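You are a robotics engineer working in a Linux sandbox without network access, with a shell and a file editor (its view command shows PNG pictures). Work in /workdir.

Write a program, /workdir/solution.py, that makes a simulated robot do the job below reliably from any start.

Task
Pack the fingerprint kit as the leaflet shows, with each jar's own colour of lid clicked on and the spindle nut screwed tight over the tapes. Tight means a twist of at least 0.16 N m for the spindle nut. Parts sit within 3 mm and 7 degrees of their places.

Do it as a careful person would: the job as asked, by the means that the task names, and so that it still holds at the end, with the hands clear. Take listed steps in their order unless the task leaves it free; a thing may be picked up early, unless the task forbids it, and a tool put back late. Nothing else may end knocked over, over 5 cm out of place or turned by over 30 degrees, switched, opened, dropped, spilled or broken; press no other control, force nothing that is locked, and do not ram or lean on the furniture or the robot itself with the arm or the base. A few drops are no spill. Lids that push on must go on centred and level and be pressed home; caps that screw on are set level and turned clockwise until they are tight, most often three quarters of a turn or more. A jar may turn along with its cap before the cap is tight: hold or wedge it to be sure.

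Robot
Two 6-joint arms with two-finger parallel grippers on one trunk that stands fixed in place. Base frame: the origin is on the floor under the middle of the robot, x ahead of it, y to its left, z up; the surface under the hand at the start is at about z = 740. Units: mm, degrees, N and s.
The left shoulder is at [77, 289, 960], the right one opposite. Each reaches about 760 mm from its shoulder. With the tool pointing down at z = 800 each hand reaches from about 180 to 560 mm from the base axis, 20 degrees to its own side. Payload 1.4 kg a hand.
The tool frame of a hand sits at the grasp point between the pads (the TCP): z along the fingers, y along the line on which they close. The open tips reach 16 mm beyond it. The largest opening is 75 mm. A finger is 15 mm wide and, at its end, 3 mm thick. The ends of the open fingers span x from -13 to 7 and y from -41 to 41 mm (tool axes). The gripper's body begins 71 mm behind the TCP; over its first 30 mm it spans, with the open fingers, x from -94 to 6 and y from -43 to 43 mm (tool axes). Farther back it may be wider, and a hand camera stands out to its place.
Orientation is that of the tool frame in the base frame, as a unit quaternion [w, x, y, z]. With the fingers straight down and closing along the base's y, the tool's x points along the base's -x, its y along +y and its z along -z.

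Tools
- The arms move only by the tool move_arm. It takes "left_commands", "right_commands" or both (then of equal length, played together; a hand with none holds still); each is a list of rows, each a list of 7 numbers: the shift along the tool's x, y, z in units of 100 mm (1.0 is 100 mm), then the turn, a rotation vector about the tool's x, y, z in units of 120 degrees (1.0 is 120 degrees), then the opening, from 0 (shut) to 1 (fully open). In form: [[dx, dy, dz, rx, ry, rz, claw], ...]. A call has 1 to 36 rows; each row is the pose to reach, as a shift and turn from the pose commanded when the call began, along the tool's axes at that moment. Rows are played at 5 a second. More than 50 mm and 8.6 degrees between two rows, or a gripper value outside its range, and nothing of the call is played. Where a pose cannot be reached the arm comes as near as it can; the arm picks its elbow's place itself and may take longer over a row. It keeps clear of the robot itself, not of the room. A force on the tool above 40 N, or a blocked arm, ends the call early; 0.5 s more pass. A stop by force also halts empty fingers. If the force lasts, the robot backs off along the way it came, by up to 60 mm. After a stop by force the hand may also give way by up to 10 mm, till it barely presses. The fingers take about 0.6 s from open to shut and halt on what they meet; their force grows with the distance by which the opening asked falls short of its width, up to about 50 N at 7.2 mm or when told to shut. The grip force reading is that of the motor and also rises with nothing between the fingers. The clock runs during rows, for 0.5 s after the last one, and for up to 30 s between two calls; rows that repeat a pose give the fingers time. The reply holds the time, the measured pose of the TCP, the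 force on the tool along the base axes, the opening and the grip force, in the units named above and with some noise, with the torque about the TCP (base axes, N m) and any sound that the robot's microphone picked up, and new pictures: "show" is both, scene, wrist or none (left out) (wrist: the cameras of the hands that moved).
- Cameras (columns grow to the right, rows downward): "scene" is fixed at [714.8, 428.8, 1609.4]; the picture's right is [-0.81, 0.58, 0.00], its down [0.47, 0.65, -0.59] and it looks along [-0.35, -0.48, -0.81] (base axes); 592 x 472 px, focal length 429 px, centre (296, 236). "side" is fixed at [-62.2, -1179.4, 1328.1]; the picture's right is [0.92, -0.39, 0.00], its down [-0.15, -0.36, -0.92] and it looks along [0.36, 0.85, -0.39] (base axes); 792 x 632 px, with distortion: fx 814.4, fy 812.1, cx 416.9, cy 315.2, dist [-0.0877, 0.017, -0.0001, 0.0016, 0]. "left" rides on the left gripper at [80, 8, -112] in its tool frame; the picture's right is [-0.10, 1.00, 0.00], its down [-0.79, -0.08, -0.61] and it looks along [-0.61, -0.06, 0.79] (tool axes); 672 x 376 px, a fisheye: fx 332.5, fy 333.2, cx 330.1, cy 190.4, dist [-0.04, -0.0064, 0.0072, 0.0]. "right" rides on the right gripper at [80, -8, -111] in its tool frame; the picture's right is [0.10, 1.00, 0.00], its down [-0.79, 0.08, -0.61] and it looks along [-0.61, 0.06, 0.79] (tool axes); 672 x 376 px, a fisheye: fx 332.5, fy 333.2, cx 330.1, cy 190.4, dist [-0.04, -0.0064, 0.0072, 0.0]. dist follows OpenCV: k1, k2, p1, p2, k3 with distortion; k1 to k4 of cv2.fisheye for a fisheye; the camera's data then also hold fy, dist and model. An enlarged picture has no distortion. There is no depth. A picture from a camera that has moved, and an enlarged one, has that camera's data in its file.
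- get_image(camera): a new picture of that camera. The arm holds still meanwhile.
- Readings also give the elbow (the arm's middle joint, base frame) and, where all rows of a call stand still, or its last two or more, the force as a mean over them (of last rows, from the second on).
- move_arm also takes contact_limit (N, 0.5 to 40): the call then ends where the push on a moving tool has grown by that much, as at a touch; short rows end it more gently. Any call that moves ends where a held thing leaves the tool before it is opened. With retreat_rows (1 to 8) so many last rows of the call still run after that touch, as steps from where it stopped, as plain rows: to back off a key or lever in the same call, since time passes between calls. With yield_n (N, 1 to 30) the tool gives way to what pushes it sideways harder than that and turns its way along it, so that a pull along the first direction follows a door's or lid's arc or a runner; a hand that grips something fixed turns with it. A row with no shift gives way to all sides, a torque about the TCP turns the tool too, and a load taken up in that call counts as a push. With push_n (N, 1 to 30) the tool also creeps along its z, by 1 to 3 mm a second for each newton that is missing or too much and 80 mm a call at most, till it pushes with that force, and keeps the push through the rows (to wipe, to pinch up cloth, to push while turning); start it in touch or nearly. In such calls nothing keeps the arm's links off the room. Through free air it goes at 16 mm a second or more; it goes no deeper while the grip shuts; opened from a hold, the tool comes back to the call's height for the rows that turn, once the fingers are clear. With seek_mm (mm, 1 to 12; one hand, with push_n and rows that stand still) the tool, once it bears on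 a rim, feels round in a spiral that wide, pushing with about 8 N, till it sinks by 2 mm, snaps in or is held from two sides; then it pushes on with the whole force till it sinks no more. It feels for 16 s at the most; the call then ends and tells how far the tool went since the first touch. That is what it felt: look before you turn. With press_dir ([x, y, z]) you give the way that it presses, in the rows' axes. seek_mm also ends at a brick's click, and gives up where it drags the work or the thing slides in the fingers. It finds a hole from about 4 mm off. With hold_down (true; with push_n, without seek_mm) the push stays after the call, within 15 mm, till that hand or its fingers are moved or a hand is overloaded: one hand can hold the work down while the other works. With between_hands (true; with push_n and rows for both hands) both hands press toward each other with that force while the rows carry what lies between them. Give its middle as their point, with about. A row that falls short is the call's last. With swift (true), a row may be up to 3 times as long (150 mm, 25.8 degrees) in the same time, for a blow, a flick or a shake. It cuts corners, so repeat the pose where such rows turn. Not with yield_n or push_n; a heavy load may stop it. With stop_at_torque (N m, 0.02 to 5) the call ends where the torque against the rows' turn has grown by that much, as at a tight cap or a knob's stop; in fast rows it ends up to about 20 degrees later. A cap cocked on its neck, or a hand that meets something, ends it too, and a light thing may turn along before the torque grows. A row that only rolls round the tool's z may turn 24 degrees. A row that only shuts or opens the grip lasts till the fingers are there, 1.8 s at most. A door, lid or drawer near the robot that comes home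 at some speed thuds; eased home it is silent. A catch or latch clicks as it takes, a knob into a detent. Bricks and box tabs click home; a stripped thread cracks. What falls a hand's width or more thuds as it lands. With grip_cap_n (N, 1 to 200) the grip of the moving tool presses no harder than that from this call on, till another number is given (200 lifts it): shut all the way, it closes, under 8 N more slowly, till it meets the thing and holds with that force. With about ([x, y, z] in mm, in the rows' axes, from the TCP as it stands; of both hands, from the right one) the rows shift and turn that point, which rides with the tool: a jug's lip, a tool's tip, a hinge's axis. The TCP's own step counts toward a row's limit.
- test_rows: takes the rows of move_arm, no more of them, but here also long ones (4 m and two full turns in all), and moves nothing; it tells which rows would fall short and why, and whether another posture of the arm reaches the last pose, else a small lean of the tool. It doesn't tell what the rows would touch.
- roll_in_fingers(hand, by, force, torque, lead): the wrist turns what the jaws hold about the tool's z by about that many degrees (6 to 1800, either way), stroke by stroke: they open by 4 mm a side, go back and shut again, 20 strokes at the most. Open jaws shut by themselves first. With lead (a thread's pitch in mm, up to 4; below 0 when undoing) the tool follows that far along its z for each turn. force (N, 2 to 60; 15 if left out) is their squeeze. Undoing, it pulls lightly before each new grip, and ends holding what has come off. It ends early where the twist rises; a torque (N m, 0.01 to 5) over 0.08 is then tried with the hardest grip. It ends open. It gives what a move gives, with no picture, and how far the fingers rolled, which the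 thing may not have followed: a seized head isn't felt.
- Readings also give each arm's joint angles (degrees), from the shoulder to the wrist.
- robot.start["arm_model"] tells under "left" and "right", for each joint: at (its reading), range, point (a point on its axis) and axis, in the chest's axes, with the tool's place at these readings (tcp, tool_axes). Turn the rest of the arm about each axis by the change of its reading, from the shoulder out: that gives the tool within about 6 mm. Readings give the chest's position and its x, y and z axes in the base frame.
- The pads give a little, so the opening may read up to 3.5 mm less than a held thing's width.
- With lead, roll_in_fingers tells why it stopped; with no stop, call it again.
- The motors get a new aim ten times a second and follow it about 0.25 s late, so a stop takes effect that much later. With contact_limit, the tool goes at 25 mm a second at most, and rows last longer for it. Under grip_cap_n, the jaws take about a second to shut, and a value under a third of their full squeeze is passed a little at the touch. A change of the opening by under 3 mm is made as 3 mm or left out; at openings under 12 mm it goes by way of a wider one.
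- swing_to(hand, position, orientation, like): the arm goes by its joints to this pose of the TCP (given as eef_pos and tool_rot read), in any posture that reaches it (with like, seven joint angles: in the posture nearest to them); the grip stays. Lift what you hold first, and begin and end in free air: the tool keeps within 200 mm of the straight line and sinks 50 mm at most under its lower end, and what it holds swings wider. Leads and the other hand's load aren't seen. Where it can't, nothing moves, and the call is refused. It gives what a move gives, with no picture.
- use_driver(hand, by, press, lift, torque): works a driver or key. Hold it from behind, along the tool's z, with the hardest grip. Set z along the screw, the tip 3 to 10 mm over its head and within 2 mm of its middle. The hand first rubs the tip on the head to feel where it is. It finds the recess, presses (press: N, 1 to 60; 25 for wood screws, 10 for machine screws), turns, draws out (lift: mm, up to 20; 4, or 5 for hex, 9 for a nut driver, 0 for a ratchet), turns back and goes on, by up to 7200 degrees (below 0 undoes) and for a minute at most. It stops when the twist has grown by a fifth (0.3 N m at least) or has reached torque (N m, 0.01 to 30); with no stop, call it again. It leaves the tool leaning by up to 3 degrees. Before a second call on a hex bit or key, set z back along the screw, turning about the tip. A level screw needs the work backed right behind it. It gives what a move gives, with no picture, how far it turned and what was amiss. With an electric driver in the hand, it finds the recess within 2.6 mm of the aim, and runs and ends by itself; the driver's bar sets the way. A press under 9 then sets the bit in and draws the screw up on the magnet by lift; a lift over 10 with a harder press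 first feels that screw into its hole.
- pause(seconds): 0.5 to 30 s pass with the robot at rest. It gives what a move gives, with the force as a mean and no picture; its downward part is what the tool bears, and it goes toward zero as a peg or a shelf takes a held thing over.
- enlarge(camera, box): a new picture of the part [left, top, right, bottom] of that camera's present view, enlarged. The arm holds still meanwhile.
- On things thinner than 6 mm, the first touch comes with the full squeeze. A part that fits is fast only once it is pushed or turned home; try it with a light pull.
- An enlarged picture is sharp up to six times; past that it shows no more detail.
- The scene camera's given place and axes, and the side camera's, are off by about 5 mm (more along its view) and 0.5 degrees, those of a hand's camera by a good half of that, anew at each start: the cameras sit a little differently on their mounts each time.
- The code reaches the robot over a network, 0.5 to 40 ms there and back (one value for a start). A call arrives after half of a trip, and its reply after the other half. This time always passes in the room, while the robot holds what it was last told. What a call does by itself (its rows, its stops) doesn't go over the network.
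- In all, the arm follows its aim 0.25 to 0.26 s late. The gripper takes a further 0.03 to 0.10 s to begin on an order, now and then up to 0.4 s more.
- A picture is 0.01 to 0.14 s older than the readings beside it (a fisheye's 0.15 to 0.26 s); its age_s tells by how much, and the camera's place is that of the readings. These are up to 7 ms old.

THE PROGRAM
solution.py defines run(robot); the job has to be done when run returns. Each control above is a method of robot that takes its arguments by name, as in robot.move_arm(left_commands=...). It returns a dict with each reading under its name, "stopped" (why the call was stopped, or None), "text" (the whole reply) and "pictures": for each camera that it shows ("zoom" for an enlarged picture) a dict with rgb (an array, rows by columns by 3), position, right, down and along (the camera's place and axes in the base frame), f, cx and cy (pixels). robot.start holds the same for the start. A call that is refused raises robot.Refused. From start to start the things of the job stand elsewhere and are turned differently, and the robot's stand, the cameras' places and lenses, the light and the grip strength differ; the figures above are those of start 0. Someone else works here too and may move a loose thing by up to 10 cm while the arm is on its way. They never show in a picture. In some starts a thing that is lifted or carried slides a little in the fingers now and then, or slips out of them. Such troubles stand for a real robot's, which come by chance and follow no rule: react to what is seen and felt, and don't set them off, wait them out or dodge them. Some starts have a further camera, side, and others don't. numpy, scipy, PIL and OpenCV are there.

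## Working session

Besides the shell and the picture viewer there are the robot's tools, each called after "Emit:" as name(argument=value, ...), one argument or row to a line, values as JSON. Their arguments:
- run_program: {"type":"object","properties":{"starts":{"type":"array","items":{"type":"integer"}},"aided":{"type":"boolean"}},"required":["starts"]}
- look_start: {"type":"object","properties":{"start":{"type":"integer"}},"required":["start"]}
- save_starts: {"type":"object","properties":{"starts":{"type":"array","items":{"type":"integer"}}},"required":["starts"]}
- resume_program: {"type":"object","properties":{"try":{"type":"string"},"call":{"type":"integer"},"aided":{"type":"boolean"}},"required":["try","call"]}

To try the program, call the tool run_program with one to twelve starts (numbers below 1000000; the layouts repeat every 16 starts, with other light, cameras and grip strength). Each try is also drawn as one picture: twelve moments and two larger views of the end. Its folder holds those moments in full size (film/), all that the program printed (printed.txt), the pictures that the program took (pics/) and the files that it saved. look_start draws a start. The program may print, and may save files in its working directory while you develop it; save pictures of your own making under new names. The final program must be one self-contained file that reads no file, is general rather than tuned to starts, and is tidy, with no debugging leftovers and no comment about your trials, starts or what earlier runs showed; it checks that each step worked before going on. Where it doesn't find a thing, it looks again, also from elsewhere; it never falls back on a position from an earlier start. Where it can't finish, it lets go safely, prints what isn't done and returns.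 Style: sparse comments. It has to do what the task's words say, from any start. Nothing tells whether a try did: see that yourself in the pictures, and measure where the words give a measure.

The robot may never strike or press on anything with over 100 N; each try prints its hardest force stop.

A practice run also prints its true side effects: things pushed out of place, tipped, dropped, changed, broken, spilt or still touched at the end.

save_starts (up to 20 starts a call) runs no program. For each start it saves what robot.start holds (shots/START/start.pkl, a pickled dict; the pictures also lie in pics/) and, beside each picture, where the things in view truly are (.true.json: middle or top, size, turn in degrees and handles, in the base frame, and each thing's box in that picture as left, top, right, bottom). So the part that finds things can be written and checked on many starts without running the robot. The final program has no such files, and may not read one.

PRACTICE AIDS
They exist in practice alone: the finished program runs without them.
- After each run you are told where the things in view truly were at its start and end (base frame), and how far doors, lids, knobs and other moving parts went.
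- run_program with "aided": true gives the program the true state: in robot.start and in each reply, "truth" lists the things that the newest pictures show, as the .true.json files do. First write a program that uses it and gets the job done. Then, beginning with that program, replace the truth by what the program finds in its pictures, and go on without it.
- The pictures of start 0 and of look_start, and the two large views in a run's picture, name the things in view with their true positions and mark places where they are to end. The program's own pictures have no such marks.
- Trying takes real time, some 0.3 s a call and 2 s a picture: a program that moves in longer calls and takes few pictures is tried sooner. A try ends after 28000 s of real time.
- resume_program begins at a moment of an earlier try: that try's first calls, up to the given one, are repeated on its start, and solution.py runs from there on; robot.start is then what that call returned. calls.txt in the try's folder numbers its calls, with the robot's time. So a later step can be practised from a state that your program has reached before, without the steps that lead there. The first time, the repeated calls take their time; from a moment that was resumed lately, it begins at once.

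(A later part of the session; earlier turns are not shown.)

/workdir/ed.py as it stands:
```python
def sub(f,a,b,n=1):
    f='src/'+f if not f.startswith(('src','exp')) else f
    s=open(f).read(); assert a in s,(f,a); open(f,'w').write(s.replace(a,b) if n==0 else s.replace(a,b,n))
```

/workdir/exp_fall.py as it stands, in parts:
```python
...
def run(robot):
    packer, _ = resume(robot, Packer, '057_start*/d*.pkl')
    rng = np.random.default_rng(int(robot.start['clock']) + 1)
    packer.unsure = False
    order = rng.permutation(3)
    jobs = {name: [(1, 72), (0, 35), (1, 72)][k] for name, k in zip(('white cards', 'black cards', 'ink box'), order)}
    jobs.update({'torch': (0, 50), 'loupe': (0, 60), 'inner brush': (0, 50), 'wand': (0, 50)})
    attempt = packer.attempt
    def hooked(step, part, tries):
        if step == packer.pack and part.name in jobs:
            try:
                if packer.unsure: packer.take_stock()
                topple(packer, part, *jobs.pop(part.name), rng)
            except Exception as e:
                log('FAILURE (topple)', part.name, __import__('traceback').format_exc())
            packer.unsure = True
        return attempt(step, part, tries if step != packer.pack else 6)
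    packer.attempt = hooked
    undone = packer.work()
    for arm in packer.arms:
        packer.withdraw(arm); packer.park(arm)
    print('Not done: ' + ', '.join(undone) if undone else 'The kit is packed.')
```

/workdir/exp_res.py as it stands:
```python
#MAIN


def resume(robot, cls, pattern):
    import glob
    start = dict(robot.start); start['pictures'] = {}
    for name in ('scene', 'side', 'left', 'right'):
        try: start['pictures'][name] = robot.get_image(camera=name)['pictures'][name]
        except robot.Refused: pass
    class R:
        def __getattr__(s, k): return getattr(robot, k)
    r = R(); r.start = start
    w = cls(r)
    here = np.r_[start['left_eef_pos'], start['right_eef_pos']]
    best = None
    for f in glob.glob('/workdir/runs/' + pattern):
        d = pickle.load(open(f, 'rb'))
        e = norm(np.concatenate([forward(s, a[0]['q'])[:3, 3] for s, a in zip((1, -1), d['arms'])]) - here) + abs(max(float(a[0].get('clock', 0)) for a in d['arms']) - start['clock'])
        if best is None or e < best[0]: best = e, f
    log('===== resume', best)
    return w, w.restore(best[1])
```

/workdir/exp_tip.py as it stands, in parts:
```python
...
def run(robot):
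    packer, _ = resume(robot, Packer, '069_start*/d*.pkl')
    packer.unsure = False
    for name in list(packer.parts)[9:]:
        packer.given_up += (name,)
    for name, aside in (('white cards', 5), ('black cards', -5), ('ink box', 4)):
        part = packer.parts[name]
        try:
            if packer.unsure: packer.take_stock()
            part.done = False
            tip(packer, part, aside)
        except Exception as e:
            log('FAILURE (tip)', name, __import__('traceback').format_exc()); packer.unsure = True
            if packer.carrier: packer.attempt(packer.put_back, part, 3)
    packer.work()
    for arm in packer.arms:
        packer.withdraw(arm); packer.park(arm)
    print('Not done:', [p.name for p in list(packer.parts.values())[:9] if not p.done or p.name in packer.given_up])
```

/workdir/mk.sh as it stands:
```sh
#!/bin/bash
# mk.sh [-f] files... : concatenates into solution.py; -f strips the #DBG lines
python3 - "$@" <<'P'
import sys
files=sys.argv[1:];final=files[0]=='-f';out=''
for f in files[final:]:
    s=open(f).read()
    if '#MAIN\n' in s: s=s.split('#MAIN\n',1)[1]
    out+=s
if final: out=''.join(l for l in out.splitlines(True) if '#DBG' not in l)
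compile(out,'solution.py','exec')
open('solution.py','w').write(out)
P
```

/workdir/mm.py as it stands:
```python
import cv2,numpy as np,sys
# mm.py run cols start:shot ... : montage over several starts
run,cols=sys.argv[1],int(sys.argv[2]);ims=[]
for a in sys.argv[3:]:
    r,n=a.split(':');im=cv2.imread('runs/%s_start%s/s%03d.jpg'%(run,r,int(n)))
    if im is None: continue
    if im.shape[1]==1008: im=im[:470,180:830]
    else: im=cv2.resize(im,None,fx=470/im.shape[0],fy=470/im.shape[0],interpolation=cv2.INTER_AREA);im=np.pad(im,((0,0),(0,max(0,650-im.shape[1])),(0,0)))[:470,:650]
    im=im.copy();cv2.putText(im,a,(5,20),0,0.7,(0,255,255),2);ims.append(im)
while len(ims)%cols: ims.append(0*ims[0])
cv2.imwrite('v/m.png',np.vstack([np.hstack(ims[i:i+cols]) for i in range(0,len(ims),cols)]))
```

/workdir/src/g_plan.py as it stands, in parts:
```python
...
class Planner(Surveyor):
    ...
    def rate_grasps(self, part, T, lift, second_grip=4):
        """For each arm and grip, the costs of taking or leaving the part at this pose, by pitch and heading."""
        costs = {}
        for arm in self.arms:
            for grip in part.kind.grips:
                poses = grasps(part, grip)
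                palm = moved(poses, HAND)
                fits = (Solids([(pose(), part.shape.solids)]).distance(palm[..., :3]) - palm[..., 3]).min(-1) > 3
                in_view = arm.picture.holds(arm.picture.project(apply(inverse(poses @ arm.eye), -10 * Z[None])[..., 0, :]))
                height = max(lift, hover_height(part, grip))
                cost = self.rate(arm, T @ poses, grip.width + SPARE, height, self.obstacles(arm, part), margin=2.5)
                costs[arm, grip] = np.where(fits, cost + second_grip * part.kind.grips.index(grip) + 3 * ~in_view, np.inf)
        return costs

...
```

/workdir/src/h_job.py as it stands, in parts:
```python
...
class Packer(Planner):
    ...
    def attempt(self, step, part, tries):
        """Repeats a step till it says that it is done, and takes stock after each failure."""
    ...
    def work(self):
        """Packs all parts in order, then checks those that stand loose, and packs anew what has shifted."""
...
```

```bash
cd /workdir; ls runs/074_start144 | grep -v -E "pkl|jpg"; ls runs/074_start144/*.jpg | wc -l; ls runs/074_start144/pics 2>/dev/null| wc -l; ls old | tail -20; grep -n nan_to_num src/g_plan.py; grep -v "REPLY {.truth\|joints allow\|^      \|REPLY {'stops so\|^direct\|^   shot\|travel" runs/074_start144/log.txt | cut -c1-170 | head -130
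```

```text
calls.txt
film.png
log.txt
printed.txt
solution.py
1123
0
final_058.py
fing.py
fing2.py
fing3.py
kin0.py
solution_053.py
src_031
src_032
src_041
src_043
src_049
src_050
src_051
src_052
src_053
src_055
src_057
src_058
src_069
src_071
67:            room = np.nan_to_num(gaps / (1.5 + 0.05 * far)).min(1)
===== resume (np.float64(1.4629888077532451), '/workdir/runs/069_start144/d077.pkl')
plan white cards 4.71 right Grip(width=56, tips=44, heading=0) pitch -0.00 heading 59.90 site None q [ -6.41  28.12 109.93  37.13  90.06 -67.84]
    lower [-0.6  -0.39 -0.65] dq [-0.27  2.31  1.6  -3.3   0.    0.  ] err [ 0.04  0.24 -0.52  0.57 -0.15  0.04]
    lower [-0.09 -0.06 -0.26] dq [ 0.34  3.84  2.54 -6.09  0.    0.  ] err [-0.01  0.07 -0.15  0.21 -0.05  0.05]
  off [ 0.16  0.05  0.27 -0.03 -0.31 -0.11]
  gripped 55.70
  in hand [-0.39  0.18  1.38  0.36  0.22 -0.23] 55.70
  bring 5.77 [29.56 56.13 59.39 59.87 88.46 22.52]
    DOUBT caddy right share [0.97] [0.97] merit 18.74 22.61 [-4.47 -0.3  -1.15 -0.15  0.62 -0.32]
    DOUBT white cards right share [0.55] [0.97] merit 1.55 17.33 [-1.21 -0.81 -4.61 -0.41  1.76  0.05]
    DOUBT white cards right+scene+side share [0.55 0.92 0.68] [0.97 1.   0.89] merit -7.24 66.70 [-1.22 -0.82 -4.64 -0.4   1.75  0.04]
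  align [ 5.19  3.5  43.69] 1.81 +- [0.06 0.13 0.11 0.17 0.1  0.1 ] force [-8.9 -5.2 -0.7] cams 3
    lower [-1.26 -1.43 -1.32] dq [-0.04  2.06 -1.62  1.46 -0.64  1.05] err [ 0.01 -0.26  0.14 -0.25 -0.14  0.02]
    lower [1.78 1.19 3.52] dq [ 0.08 -0.08  1.98 -2.18  0.    0.  ] err [-0.04 -0.2   1.21 -0.64 -0.03 -0.17]
    lower [-0.4  -0.33 -1.63] dq [ 0.22  0.32  1.49 -1.69  0.    0.  ] err [-0.02 -0.02 -0.34  0.28  0.   -0.11]
  align [ 0.98  5.32 33.46] 0.20 +- [0.18 0.1  0.28 0.15 0.14 0.11] force [3.5 1.6 1.1] cams 1
    lower [-0.21 -0.08 -1.62] dq [ 0.15  0.07  2.13 -1.96  0.    0.  ] err [ 0.04 -0.01 -0.34  0.37  0.07 -0.04]
TIPPED white cards
    DOUBT white cards right share [0.26] [1.] merit -11.54 24.70 [  0.22 -12.5   13.11 -29.55  -0.13   0.61]
    DOUBT white cards right+scene+side share [0.26 0.68 0.08] [1.   1.   0.94] merit -21.68 80.65 [  0.22 -12.5   13.11 -29.55  -0.14   0.61]
  seated white cards [-0.31 -3.74  9.4 ] 29.28 caddy [380.92 -31.68 774.26]
FAILURE it does not sit right
gone []
plan black cards 5.84 right Grip(width=56, tips=44, heading=0) pitch 10.00 heading 60.02 site None q [-19.31  22.72 116.59  33.95  80.25 -80.84]
    lower [ 0.01 -1.09  0.53] dq [ 0.02  1.91  2.38 -4.3   0.    0.  ] err [-0.02 -0.17  0.37 -0.32 -0.3   0.04]
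    lower [0.61 0.04 0.32] dq [ 0.08  3.62  3.59 -7.36  0.    0.  ] err [-0.03 -0.1   0.27 -0.21  0.03  0.08]
  off [-0.4  -0.52 -0.25 -0.09  0.05 -0.34]
  gripped 55.40
  in hand [-0.08 -0.4   0.89 -0.41  0.23  0.22] 55.40
  bring 5.17 [28.67 52.67 64.96 49.03 93.2  21.69]
    DOUBT caddy right share [0.85] [0.85] merit 19.11 20.27 [ 1.41 -0.96  0.35 -0.09 -0.15 -0.27]
  align [-3.6  -1.87 46.77] 0.90 +- [0.27 0.08 0.33 0.17 0.18 0.2 ] force [8.6 4.4 0.1] cams 1
    lower [0.09 0.13 0.28] dq [-0.8  -0.28  3.23 -3.74  0.    0.  ] err [-0.06 -0.03 -0.01 -0.03 -0.11 -0.02]
    DOUBT caddy right share [0.82] [0.83] merit 14.54 17.25 [-0.46  0.96  0.75  0.   -0.02  0.06]
  align [ 0.47 -5.93 34.49] 0.52 +- [0.27 0.08 0.31 0.15 0.21 0.18] force [ 1.2  0.5 -1.8] cams 1
    lower [ 0.18 -0.06  0.65] dq [ 0.44  0.5   1.63 -2.1   0.    0.  ] err [ 0.09 -0.06  0.21 -0.21  0.14 -0.06]
TIPPED black cards
    DOUBT caddy right share [0.77] [0.81] merit 17.94 18.30 [-1.23  0.64 -1.24 -0.06  0.21  0.  ]
    DOUBT black cards right share [0.33] [0.51] merit -8.95 -4.82 [-0.33  2.86 12.4  -2.34 -1.32  0.98]
    DOUBT black cards right+scene+side share [0.33 0.67 0.26] [0.51 0.75 0.21] merit -10.55 4.24 [-0.56  2.69 12.38 -2.53 -1.13  1.1 ]
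  seated black cards [ 1.39 -4.14 12.18] 2.66 caddy [381.26 -32.16 774.15]
FAILURE it does not sit right
gone []
plan ink box 7.55 right Grip(width=56, tips=44, heading=0) pitch 20.00 heading 59.98 site None q [ -8.86  24.88 113.57  29.34  71.17 -69.33]
    lower [-0.31  0.33 -0.68] dq [ 0.11  1.63  2.67 -4.27  0.    0.  ] err [-0.   -0.03 -0.11  0.15 -0.01  0.  ]
    lower [-0.91 -0.08 -0.32] dq [-0.33  3.62  3.   -6.7   0.    0.  ] err [ 0.07 -0.07  0.04 -0.26 -0.01  0.46]
  off [ 0.57  0.7   0.12 -0.23  0.14 -0.23]
  gripped 54.80
  in hand [-0.61 -0.17  1.85 -0.03  0.2  -0.19] 54.80
  bring 5.58 [29.25 51.88 67.09 37.94 96.74 21.09]
  align [-2.45  6.72 48.53] 0.60 +- [0.37 0.13 0.3  0.15 0.34 0.26] force [1.  0.  1.2] cams 1
    lower [ 0.02 -0.15  1.09] dq [-0.38  0.63  2.17 -2.91  0.73  0.  ] err [ 0.08 -0.11  0.48 -0.49  0.16 -0.11]
  align [ 0.45  3.38 36.27] 0.08 +- [0.4  0.14 0.27 0.14 0.43 0.25] force [-1.1 -0.3  2.5] cams 1
    lower [-0.18 -1.02  0.46] dq [ 0.37  0.51  1.9  -2.44  0.    0.  ] err [ 0.03  0.03  0.09 -0.26 -0.16 -0.42]
TIPPED ink box
  seated ink box [0.49 0.96 0.  ] 0.70 caddy [381.66 -32.37 774.14]
  seated ink box [0.27 1.02 0.01] 0.52 caddy [381.67 -32.36 774.14]
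===== checked 37.49
===== white cards 37.49
plan white cards 7.05 right Grip(width=56, tips=44, heading=0) pitch 10.00 heading 5.49 site None q [18.47 37.07 97.8  22.28 63.46 18.33]
    lower [-0.24  1.01  0.86] dq [-0.32  1.62  2.34 -3.75  0.    0.  ] err [-0.09  0.21 -0.27  0.28  0.23 -0.01]
    lower [ 0.89  0.23 -0.82] dq [-0.12  3.52  2.5  -5.53  0.    0.  ] err [ 0.   -0.19  0.13  0.17 -0.01 -0.02]
  off [-0.75 -0.29  0.94 -0.05 -0.05 -0.06]
  gripped 48.60
FAILURE white cards the fingers did not close on it 
found seated white cards
gone []
plan white cards 8.04 right Grip(width=56, tips=44, heading=0) pitch 10.00 heading 3.99 site None q [29.9  43.8  81.21 40.8  91.65 24.48]
    DOUBT white cards right share [0.15] [0.58] merit -15.02 -5.86 [  1.27 -14.69  16.36 -28.08   0.83   0.99]
    DOUBT white cards right+scene+side share [0.15 0.53 0.15] [0.58 0.92 0.42] merit -22.38 15.56 [  1.25 -14.68  16.42 -28.13   0.91   0.94]
    lower [-0.35 -0.16  0.64] dq [  8.85  24.3  -39.67  30.9   24.38   7.99] err [-0.03  0.22 -0.21 -0.09  0.21 -0.25]
    DOUBT caddy right share [0.84] [0.83] merit 13.33 16.83 [-3.12 -0.44 -0.06 -0.22  0.51  0.22]
    DOUBT white cards right share [0.31] [0.57] merit -5.52 3.84 [-8.93  0.72  0.34 -0.24 -0.09  0.66]
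    lower [-0.38  0.06  0.79] dq [ 0.73 -1.15 10.24 -8.33  0.    0.  ] err [-0.07  0.76 -1.11  0.92 -0.08 -0.5 ]
  off [ 0.29 -0.26 -0.8  -0.01 -0.26  0.37]
  gripped 33.20
FAILURE white cards the fingers did not close on it 
gone ['white cards']
found white cards 0.59 [454.54 -69.09] 9.50 next []
fallen white cards 0.92 0.92
plan white cards 10.79 left Grip(width=56, tips=44, heading=0) pitch 30.00 heading 7.57 site None q [ 47.    55.99  62.15  44.51 114.11  53.21]
    DOUBT white cards left+scene+side share [0.4  0.41 0.14] [0.36 0.76 0.51] merit -18.16 -17.98 [  7.74 -15.88   1.13   2.36  -0.03  -3.55]
    lower [-0.23  0.31 -0.11] dq [ 0.47  5.33 -5.64  1.86  0.    1.42] err [ 0.04  0.27 -0.51  0.39  0.02  0.05]
    DOUBT caddy left share [0.87] [0.86] merit 11.92 17.02 [-1.35 -1.14 -0.17 -0.09  0.1  -0.23]
    DOUBT white cards left share [0.35] [0.55] merit -9.85 -7.05 [ 0.54 -6.88  0.33  1.64 -0.02 -4.5 ]
  colour 0.48 share [0.34, 0.31] [84, 20]
    BLOCKED [1.25 2.43 8.27]
FAILURE white cards the arm was stopped on its way down 
gone []
plan white cards 14.13 right Grip(width=16, tips=42, heading=90) pitch -5.00 heading 97.56 site None q [ 39.01  53.78  66.39  58.42  93.36 -60.03]
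    DOUBT white cards right share [0.24] [0.81] merit -16.98 12.48 [ 2.38 -7.09  0.21 -0.12  0.26 -2.34]
    DOUBT white cards right+scene+side share [0.23 0.35 0.14] [0.75 0.48 0.07] merit -57.16 -3.26 [ 1.53 -7.3   0.21 -0.32  1.01 -2.04]
    lower [ 1.17 -0.18  0.23] dq [-1.35  2.34  0.64 -1.74  0.    1.15] err [ 0.09  0.05 -0.02  0.2  -0.05  0.18]
    DOUBT white cards right share [0.42] [0.81] merit -1.50 14.00 [-1.12 -5.31 -0.05  0.59  0.44  1.96]
    DOUBT white cards right+scene+side share [0.41 0.47 0.16] [0.82 0.66 0.12] merit -24.13 9.75 [-1.11 -5.27 -0.07  0.61  0.43  1.97]
    lower [ 0.69 -0.37  0.97] dq [-0.34  0.67  6.71 -7.21  0.   -2.44] err [ 0.05 -0.02  0.24 -0.12 -0.1  -0.12]
  off [ 0.44 -0.53 -0.94  0.37  0.6   0.16]
  gripped 15.60
    DOUBT white cards right share [0.4] [0.8] merit -0.21 5.85 [-0.43 14.35  2.94 17.75  0.6  -0.88]
    DOUBT white cards right+scene+side share [0.4  0.54 0.54] [0.8  0.48 0.1 ] merit -9.57 -3.00 [-0.44 14.35  2.94 17.75  0.6  -0.88]
  in hand [-0.43 16.02  4.4  18.52  0.61 -0.87] 15.60
  bring -83.69 [ 17.38  40.63  96.95  32.99  65.67 100.82]
  align [ 0.86 -1.84 48.82] 0.23 +- [0.15 0.11 0.42 0.1  0.1  0.24] force [1.7 1.5 0.9] cams 1
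    lower [-0.54  0.46  0.18] dq [ 0.58  1.33  1.26 -2.59  0.    0.74] err [ 0.05  0.2  -0.45  0.43  0.19 -0.  ]
    DOUBT white cards right share [0.84] [0.94] merit 13.47 14.71 [-0.15 -0.1   4.12 -0.07 -0.01  0.51]
    DOUBT white cards right+scene+side share [0.84 0.   0.  ] [0.94 0.   0.  ] merit 13.47 14.71 [-0.15 -0.1   4.12 -0.07 -0.01  0.51]
  align [ 0.21  0.31 39.59] 0.39 +- [0.18 0.12 0.43 0.1  0.13 0.27] force [-0.8 -0.1  1.9] cams 3
    lower [-0.15 -0.04  0.03] dq [-0.33  1.61  1.02 -2.49  0.    0.  ] err [-0.07 -0.01  0.05 -0.12 -0.01 -0.07]
  crept 7 25.03 [0.32 3.88 9.22] force 6.10
  crept 3 9.22 [0.3  4.09 9.21] force 6.40
  RIM
  align [-1.66  0.38 44.24] 0.34 +- [0.14 0.1  0.31 0.1  0.1  0.2 ] force [ 0.   0.5 -4.2] cams 3
    lower [-0.21 -0.41 -0.92] dq [-0.37  0.93  1.11 -2.57  0.    0.55] err [-0.07 -0.02 -0.09  0.07 -0.26 -0.13]
  align [ 0.75 -0.24 34.67] 0.11 +- [0.12 0.1  0.28 0.09 0.09 0.17] force [1.1 0.5 1.3] cams 1
    lower [-0.47 -0.05  0.14] dq [ 0.36  1.02  0.76 -1.68  0.    0.  ] err [ 0.01  0.17 -0.29  0.24  0.05 -0.12]
  crept 7 25.14 [0.56 3.79 9.44] force 6.80
  crept 3 9.44 [0.72 3.83 9.52] force 6.80
  crept 5 9.52 [0.74 3.87 9.42] force 6.30
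  crept 5 9.42 [0.78 5.7  7.31] force 7.20
  RIM
    DOUBT white cards right+scene+side share [0.94 0.   0.  ] [0.95 0.   0.  ] merit -4.23 14.89 [ 0.26  6.8  -0.07  7.53 -0.22  0.02]
  align [-1.86 -7.2  43.86] 7.62 +- [0.15 1.68 0.47 1.63 0.11 0.22] force [-0.1  0.7 -3.9] cams 3
    lower [-0.5  -1.31 -1.35] dq [-2.23  2.    3.14 -6.61 -7.56 -1.99] err [-0.03 -0.01 -0.07 -0.1  -0.47 -0.09]
  align [ 0.96 -0.73 33.81] 0.65 +- [0.13 1.44 0.4  1.4  0.09 0.19] force [-1.2  0.4  1.5] cams 1
  watched [ 0.96 -0.73 33.81] 0.65
    lower [ 0.59 -0.78 -0.25] dq [-0.07  1.27  0.53 -1.89 -0.66  0.  ] err [-0.05 -0.08  0.34 -0.37 -0.43  0.04]
  crept 7 24.75 [0.17 3.98 9.88] force 5.90
  crept 4 9.88 [0.28 4.78 9.57] force 6.20
  RIM
    DOUBT white cards right+scene+side share [0.95 0.   0.  ] [0.94 0.   0.  ] merit 16.11 18.32 [-0.04 -0.73 -1.12 -0.2   0.04  0.02]
```

```bash
cd /workdir && grep -h "^plan \(white cards\|black cards\|ink box\)" runs/0{51,52,53,55,57,69}_start*/log.txt | grep -o "width=[0-9]*" | sort | uniq -c; awk '/^===== white cards/{on=1} on' runs/074_start144/log.txt | grep "shot\|gripped\|FAILURE\|RIM\|in hand\|^plan\|=====" | awk '/shot/{s=s" "$2; next} {if(s!="") {n=split(s,a," "); print "     shots", a[1], "..", a[n]}; s=""; print}' | cut -c1-150 | head -150
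```

```text
     23 width=16
    165 width=56
===== white cards 37.49
plan white cards 7.05 right Grip(width=56, tips=44, heading=0) pitch 10.00 heading 5.49 site None q [18.47 37.07 97.8  22.28 63.46 18.33]
     shots 160 .. 161
  gripped 48.60
FAILURE white cards the fingers did not close on it 
     shots 162 .. 189
plan white cards 8.04 right Grip(width=56, tips=44, heading=0) pitch 10.00 heading 3.99 site None q [29.9  43.8  81.21 40.8  91.65 24.48]
     shots 190 .. 195
  gripped 33.20
FAILURE white cards the fingers did not close on it 
     shots 196 .. 223
plan white cards 10.79 left Grip(width=56, tips=44, heading=0) pitch 30.00 heading 7.57 site None q [ 47.    55.99  62.15  44.51 114.11  53.21]
     shots 224 .. 229
FAILURE white cards the arm was stopped on its way down 
     shots 230 .. 257
plan white cards 14.13 right Grip(width=16, tips=42, heading=90) pitch -5.00 heading 97.56 site None q [ 39.01  53.78  66.39  58.42  93.36 -60.03]
     shots 258 .. 263
  gripped 15.60
     shots 264 .. 266
  in hand [-0.43 16.02  4.4  18.52  0.61 -0.87] 15.60
     shots 267 .. 270
  RIM
     shots 271 .. 274
  RIM
     shots 275 .. 280
  RIM
     shots 281 .. 286
  RIM
     shots 287 .. 292
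  RIM
     shots 293 .. 299
===== black cards 134.93
plan black cards 4.81 right Grip(width=56, tips=44, heading=0) pitch 10.00 heading 6.48 site None q [27.42 52.05 63.34 50.94 89.76 19.41]
     shots 300 .. 305
FAILURE black cards a pose is out of reach 
     shots 306 .. 333
plan black cards 14.13 right Grip(width=56, tips=44, heading=0) pitch 40.00 heading 6.50 site None q [ 32.2   29.95 109.18  -0.88 103.04  20.76]
     shots 334 .. 339
FAILURE black cards it has slipped out of the fingers 
     shots 340 .. 367
plan black cards 15.51 left Grip(width=56, tips=44, heading=0) pitch 41.25 heading 6.46 site None q [ 47.25  60.33  53.5   42.72 123.53  47.8 ]
     shots 368 .. 373
  gripped 18.90
FAILURE black cards the fingers did not close on it 
     shots 374 .. 401
plan black cards 16.48 right Grip(width=16, tips=42, heading=90) pitch 15.00 heading 96.43 site None q [ 30.35  53.45  63.08  54.48  76.56 -67.08]
     shots 402 .. 404
FAILURE black cards a pose is out of reach 
     shots 405 .. 432
plan black cards 16.68 right Grip(width=16, tips=42, heading=90) pitch -5.00 heading -83.67 site None q [ 23.16  49.67  72.23  53.25  84.19 105.39]
     shots 433 .. 436
  gripped 15.60
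     shots 437 .. 439
  in hand [ 0.07 11.94  3.04  9.18 -0.7  -0.7 ] 15.60
     shots 440 .. 441
  RIM
     shots 442 .. 448
FAILURE white cards it does not sit right 
     shots 449 .. 478
FAILURE black cards it does not sit right 
     shots 479 .. 508
===== checked 230.35
===== white cards 230.35
plan white cards 7.96 right Grip(width=56, tips=44, heading=0) pitch 20.00 heading 4.85 site None q [ 43.16  54.8   63.31  57.55 122.02  32.18]
     shots 509 .. 514
  gripped 42.90
FAILURE white cards the fingers did not close on it 
     shots 515 .. 542
plan white cards 6.55 right Grip(width=56, tips=44, heading=0) pitch 5.00 heading 6.83 site None q [31.3  51.71 66.74 54.38 92.29 22.89]
     shots 543 .. 548
FAILURE white cards it is not where it was seen 
     shots 549 .. 576
plan white cards 10.43 left Grip(width=56, tips=44, heading=0) pitch 30.00 heading 6.66 site None q [ 45.8   55.82  61.95  45.69 111.78  51.69]
     shots 577 .. 582
FAILURE white cards it has slipped out of the fingers 
     shots 583 .. 610
plan white cards 14.19 right Grip(width=16, tips=42, heading=90) pitch -0.00 heading 96.81 site None q [ 37.49  54.43  64.13  59.69  87.73 -60.99]
     shots 611 .. 616
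  gripped 15.60
     shots 617 .. 617
  in hand [ 0.16 -0.27  0.35  0.43 -0.37 -0.79] 15.60
     shots 618 .. 622
FAILURE white cards it does not sit right 
     shots 623 .. 650
plan white cards 17.94 right Grip(width=56, tips=44, heading=0) pitch 37.50 heading 5.40 site None q [ 23.57  24.97 129.89 -24.56  78.65  30.95]
     shots 651 .. 656
  gripped 24.20
FAILURE white cards the fingers did not close on it 
     shots 657 .. 684
plan white cards 27.14 right Grip(width=16, tips=42, heading=90) pitch 46.25 heading -83.94 site None q [ 7.61 46.27 99.77 27.66 44.61 90.8 ]
     shots 685 .. 688
  gripped 15.40
     shots 689 .. 691
  in hand [ 0.78  0.44 -0.02 -0.78  0.27 -0.49] 15.40
     shots 692 .. 693
  RIM
     shots 694 .. 699
  RIM
     shots 700 .. 703
  RIM
     shots 704 .. 707
  RIM
     shots 708 .. 711
  RIM
     shots 712 .. 715
  RIM
     shots 716 .. 719
  RIM
FAILURE white cards it does not go in 
     shots 720 .. 721
  RIM
     shots 722 .. 725
  RIM
     shots 726 .. 729
  RIM
     shots 730 .. 733
  RIM
     shots 734 .. 737
  RIM
     shots 738 .. 741
  RIM
     shots 742 .. 745
  RIM
FAILURE white cards it does not go in 
     shots 746 .. 750
plan white cards 36.22 right Grip(width=16, tips=42, heading=90) pitch 30.00 heading -85.36 site None q [  7.29  49.55 102.63  19.22  32.9   93.47]
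     shots 751 .. 754
  gripped 15.40
     shots 755 .. 755
  in hand [ 0.42  1.63 -0.52  0.03  0.34 -0.31] 15.40
     shots 756 .. 762
===== black cards 440.95
plan black cards 4.79 right Grip(width=56, tips=44, heading=0) pitch 10.00 heading 5.55 site None q [27.39 51.82 66.72 46.94 89.88 20.91]
     shots 763 .. 768
  gripped 55.20
     shots 769 .. 769
  in hand [-0.55 -0.9  -0.08 -1.03 -0.13  0.86] 55.20
     shots 770 .. 775
  NOT SEEN in hand
FAILURE black cards the hand does not get to its place 
     shots 776 .. 778
  NOT SEEN in hand
     shots 779 .. 781
  NOT SEEN in hand
  RIM
     shots 782 .. 784
  NOT SEEN in hand
     shots 785 .. 787
  NOT SEEN in hand
  RIM
```

```bash
cd /workdir && python3 mm.py 074 3 144:161 144:188 144:192 144:264 144:266 144:273 144:335 144:693 144:703
```

```text
(no output)
```

View /workdir/v/m.png

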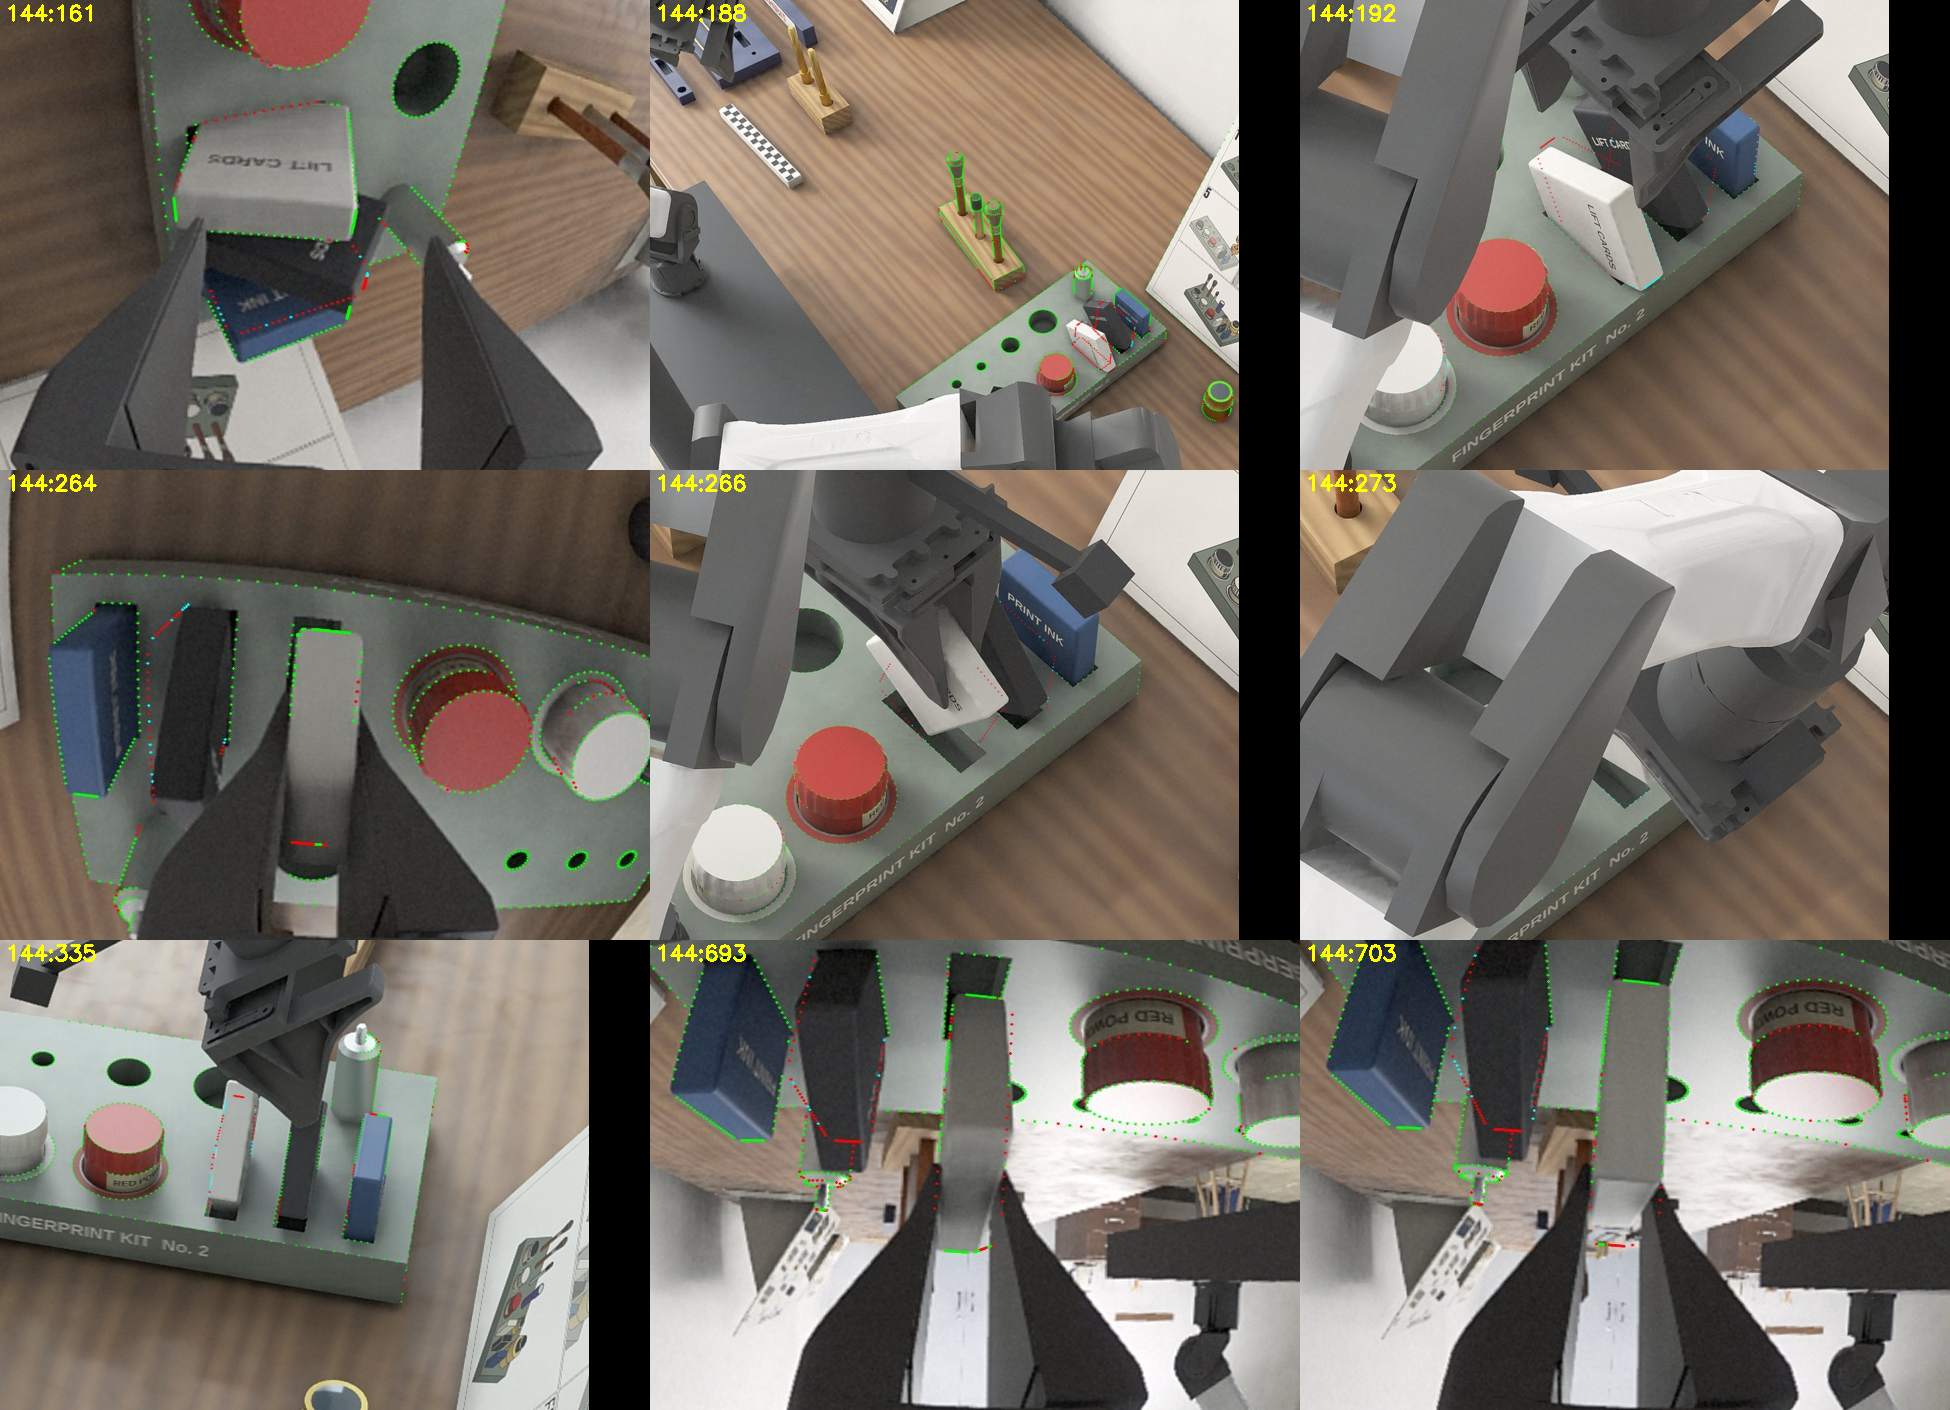

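```bash
cd /workdir && python3 - <<'E'
from ed import sub
sub('g_plan.py', """- palm[..., 3]).min(-1) > 3
""", """- palm[..., 3]).min(-1) > 3
                fits &= abs((T @ poses)[..., 2, 1]) < 0.2  # the fingers come straight down, so they have to close on the level
""")
sub('exp_tip.py', "    packer.work()", """    attempt = packer.attempt
    packer.attempt = lambda step, part, tries: attempt(step, part, min(tries, 4))
    packer.work()""")
sub('exp_tip.py', "('ink box', 4)", "('ink box', 6)")
E
./mk.sh src/[a-h]*.py exp_res.py exp_tip.py
```

```text
(no output)
```

Emit:
resume_program(
  try="069_start144",
  call=194,
)

```text
start 144: the program ran to its end; ended at 845 s after 322 calls; force stops 0; side effects: none; picture: runs/075_start144/film.png
truly, at the start (base frame, mm): kit caddy middle [383.0, -36.0, 788.0], turned 5.0 degrees; powder jar middle [244.0, 143.0, 763.0], turned -52.0 degrees; powder jar middle [378.0, 354.0, 763.0], turned -165.0 degrees; powder jar middle [554.0, 276.0, 763.0], turned 99.0 degrees; powder brush middle [454.0, 245.0, 813.0], turned -94.0 degrees; powder brush middle [447.0, 141.0, 813.0], turned -94.0 degrees; magnetic wand middle [451.0, 193.0, 797.0], turned -94.0 degrees; card pack middle [407.0, -379.0, 781.0], turned -120.0 degrees; card pack middle [383.0, -421.0, 781.0], turned -120.0 degrees; ink box middle [431.0, -337.0, 781.0], turned -120.0 degrees; ultraviolet torch middle [553.0, -347.0, 783.0], turned 137.0 degrees; brass loupe middle [547.0, -223.0, 762.0], turned -136.0 degrees; lifting tape roll middle [271.0, -316.0, 752.0], turned 0.0 degrees; lifting tape roll middle [232.0, -424.0, 752.0], turned -110.0 degrees; jar lid middle [370.0, 265.0, 747.0], turned 87.0 degrees; jar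 lid middle [360.0, 162.0, 747.0], turned -32.0 degrees
truly, at the end (base frame, mm): kit caddy middle [383.0, -36.0, 788.0], turned 5.0 degrees; powder jar middle [262.0, -88.0, 775.0], turned -125.0 degrees; powder jar middle [327.0, -82.0, 775.0], turned -146.0 degrees; powder jar middle [392.0, -74.0, 775.0], turned 60.0 degrees; powder brush middle [454.0, 245.0, 813.0], turned -94.0 degrees; powder brush middle [447.0, 141.0, 813.0], turned -94.0 degrees; magnetic wand middle [451.0, 193.0, 797.0], turned -94.0 degrees; card pack middle [453.0, -70.0, 785.0], turned 5.0 degrees; card pack middle [490.0, -65.0, 785.0], turned -175.0 degrees; ink box middle [528.0, -62.0, 785.0], turned 5.0 degrees; ultraviolet torch middle [553.0, -347.0, 783.0], turned 137.0 degrees; brass loupe middle [547.0, -223.0, 762.0], turned -136.0 degrees; lifting tape roll middle [271.0, -316.0, 752.0], turned 0.0 degrees; lifting tape roll middle [232.0, -424.0, 752.0], turned -110.0 degrees; jar lid middle [262.0, -88.0, 796.0], turned -21.0 degrees; jar lid middle [327.0, -82.0, 796.0], turned -32.0 degrees
Not done: []
```

```bash
cd /workdir && grep -v "REPLY {.truth\|joints allow\|^      \|REPLY {'stops so\|^direct\|^   shot\|travel\|lower \[\|DOUBT caddy" runs/075_start144/log.txt | cut -c1-170 | head -130
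```

```text
===== resume (np.float64(0.9416903526638503), '/workdir/runs/069_start144/d077.pkl')
plan white cards 4.71 right Grip(width=56, tips=44, heading=0) pitch -0.00 heading 59.90 site None q [ -6.41  28.12 109.93  37.13  90.06 -67.84]
  off [-0.17  0.08  0.35 -0.   -0.09 -0.17]
  gripped 55.70
  in hand [-0.26  0.21  1.11  0.54  0.31 -0.42] 55.70
  bring 5.96 [29.53 56.23 59.13 60.04 88.24 22.23]
    DOUBT white cards right share [0.86] [0.91] merit 15.50 22.25 [-0.17 -0.98 -0.31 -1.07  0.3   0.28]
    DOUBT white cards right+scene+side share [0.86 0.98 0.79] [0.91 1.   0.79] merit 57.36 67.67 [-0.18 -0.99 -0.32 -1.07  0.31  0.28]
  align [ 4.61  3.22 48.2 ] 0.92 +- [0.06 0.1  0.11 0.18 0.11 0.11] force [-7.3 -4.7 -1.5] cams 3
  align [ 0.28  4.67 33.36] 0.10 +- [0.17 0.09 0.25 0.15 0.14 0.12] force [10.3  5.7 -0.7] cams 1
TIPPED white cards
    DOUBT white cards right share [0.36] [1.] merit -7.47 10.33 [ -0.74 -12.62  17.49 -41.9    0.55  -0.44]
    DOUBT white cards right+scene+side share [0.36 0.57 0.23] [1.   0.81 0.82] merit -19.27 31.41 [ -0.74 -12.62  17.48 -41.91   0.55  -0.44]
  seated white cards [ 0.79 -9.    8.39] 42.22 caddy [381.03 -31.7  774.24]
FAILURE it does not sit right
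gone []
plan black cards 5.84 right Grip(width=56, tips=44, heading=0) pitch 10.00 heading 60.18 site None q [-19.37  22.69 116.53  34.19  80.11 -80.9 ]
    DOUBT black cards right share [0.82] [0.88] merit 18.90 20.89 [-0.42 -0.    0.02 -0.03 -0.01  0.29]
  off [-0.68  0.31 -0.08 -0.16  0.11 -0.43]
  gripped 55.70
  in hand [ 0.5  -0.13  0.69 -0.11  0.21 -0.01] 55.70
  bring 5.53 [28.54 52.61 65.03 48.75 92.93 21.52]
  align [-3.58 -1.22 45.81] 0.72 +- [0.28 0.08 0.32 0.16 0.19 0.2 ] force [ 9.8  5.2 -0.2] cams 1
  align [ 0.13 -6.5  33.89] 0.50 +- [0.28 0.08 0.31 0.15 0.22 0.18] force [ 8.2  5.1 -1.3] cams 1
TIPPED black cards
    DOUBT black cards right share [0.29] [0.85] merit -9.49 2.71 [-1.34 12.66 17.23 42.22  0.38  0.67]
    DOUBT black cards right+scene+side share [0.28 0.67 0.25] [0.84 0.99 0.99] merit -9.35 56.57 [-1.36 12.65 17.2  42.21  0.37  0.67]
  seated black cards [0.79 9.39 9.21] 42.20 caddy [381.11 -32.26 774.15]
FAILURE it does not sit right
gone []
plan ink box 7.56 right Grip(width=56, tips=44, heading=0) pitch 20.00 heading 60.17 site None q [ -8.95  24.85 113.55  29.5   70.96 -69.38]
  off [ 0.33 -0.05  0.11 -0.08  0.09 -0.29]
  gripped 54.80
  in hand [-0.56 -0.15  1.9  -0.01  0.09 -0.24] 54.80
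  bring 5.76 [29.53 51.97 67.02 37.87 96.82 21.34]
  align [-3.84  9.09 45.54] 0.96 +- [0.32 0.08 0.28 0.14 0.26 0.24] force [4.4 2.2 0.5] cams 1
  align [ 0.52  6.02 35.75] 0.11 +- [0.31 0.08 0.24 0.12 0.28 0.22] force [-1.2 -1.4  1.9] cams 1
TIPPED ink box
    DOUBT ink box right share [0.29] [0.51] merit -5.76 -3.22 [-0.04  0.87  7.06 -1.63 -0.19 -0.06]
    DOUBT ink box right+scene+side share [0.27 0.65 0.16] [0.39 0.97 0.49] merit -7.50 4.28 [ -0.26 -11.3   15.73 -30.96  -1.3   -0.82]
  seated ink box [-0.43 -9.48  5.88] 38.88 caddy [381.5  -32.57 774.16]
FAILURE it does not sit right
===== checked 39.97
===== white cards 39.97
gone []
plan white cards 18.21 right Grip(width=16, tips=42, heading=90) pitch 20.00 heading -85.45 site None q [ 15.46  37.96  98.79  34.1   67.7  100.47]
  off [ 0.62  0.59 -0.02 -0.23  0.06  0.02]
  gripped 15.60
  in hand [ 0.33 -0.08  0.37  0.16 -0.44  0.33] 15.60
  bring 95.17 [ 29.39  40.91  86.51  39.79  70.49 -65.62]
  align [-0.42  0.28 49.03] 0.30 +- [0.08 0.27 0.18 0.47 0.08 0.14] force [-1.   0.   2.8] cams 1
  align [-0.6  -1.37 34.6 ] 0.29 +- [0.07 0.25 0.17 0.44 0.08 0.12] force [ 1.1 -0.1  1.6] cams 1
  crept 7 24.91 [-0.17 -0.32 10.9 ] force 1.80
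  crept 4 10.90 [0.18 0.21 4.28] force 1.00
  seated white cards [ 0.04  0.49 -0.14] 0.47 caddy [381.72 -32.97 774.17]
===== black cards 56.22
plan black cards 30.10 left Grip(width=16, tips=42, heading=90) pitch -10.00 heading -84.48 site [250. 150.] q [ 33.92  58.44  57.34  43.87  65.63 -43.61]
    DOUBT black cards left share [0.72] [0.73] merit 10.51 12.98 [ 0.15  0.35 -0.32 -0.   -0.31 -0.84]
  off [-0.16  0.7  -0.38 -0.08 -0.06  0.28]
  gripped 15.60
  in hand [-0.11  0.06  1.14 -0.57 -0.03  0.29] 15.60
  bring -90.29 [ 48.57  23.75 124.17  41.02  96.79 -39.38]
plan black cards 5.33 right Grip(width=56, tips=44, heading=0) pitch 10.00 heading -0.20 site None q [67.4  53.88 63.99 52.23 97.49 66.17]
  off [-0.12  0.99 -1.   -0.36  0.08  0.2 ]
  gripped 55.70
  in hand [-0.11  0.29  0.85  0.37 -0.35 -0.14] 55.70
  bring 5.62 [28.75 52.07 65.92 47.47 92.63 21.8 ]
  align [ 0.44 -2.41 46.74] 0.60 +- [0.27 0.09 0.32 0.16 0.16 0.19] force [ 0.1 -0.6 -0.3] cams 1
  align [-0.06  0.28 35.02] 0.22 +- [0.25 0.08 0.27 0.14 0.17 0.16] force [ 8.6  4.7 -0.7] cams 1
  crept 7 26.05 [ 0.3  -0.44 12.83] force 1.70
  crept 5 12.83 [ 0.58 -0.36  3.91] force 2.10
  seated black cards [ 0.2   0.43 -0.01] 0.41 caddy [381.95 -33.17 774.15]
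===== ink box 62.91
plan ink box 19.55 right Grip(width=16, tips=42, heading=90) pitch -15.00 heading 95.30 site None q [ 20.51  53.77  63.41  49.47  61.31 -73.74]
  off [-0.2   0.13 -0.46 -0.15  0.03 -0.18]
  gripped 15.40
  in hand [ 0.11 -0.33  2.3  -0.06 -0.14 -0.1 ] 15.40
  bring -84.41 [ 17.89  56.04  64.66  51.17  74.25 101.83]
  align [ 0.21 -1.53 47.53] 0.12 +- [0.12 0.14 0.38 0.17 0.08 0.22] force [-10.1  -2.3  -0.4] cams 1
  align [ 0.24 -0.7  35.02] 0.22 +- [0.12 0.14 0.37 0.19 0.09 0.18] force [-8.8 -3.2 -0.5] cams 1
  crept 7 25.15 [-0.25 -0.23  4.67] force 1.90
  crept 1 4.67 [-0.31 -0.11  2.81] force 1.90
  seated ink box [ 0.77 -0.15 -0.01] 0.55 caddy [381.93 -33.27 774.15]
  seated white cards [ 0.44 -0.15  0.14] 0.32 caddy [381.91 -33.27 774.15]
  seated black cards [0.48 0.44 0.17] 0.10 caddy [381.91 -33.27 774.16]
  seated ink box [ 0.65 -0.03  0.11] 0.28 caddy [381.9  -33.26 774.16]
===== checked 68.31
```

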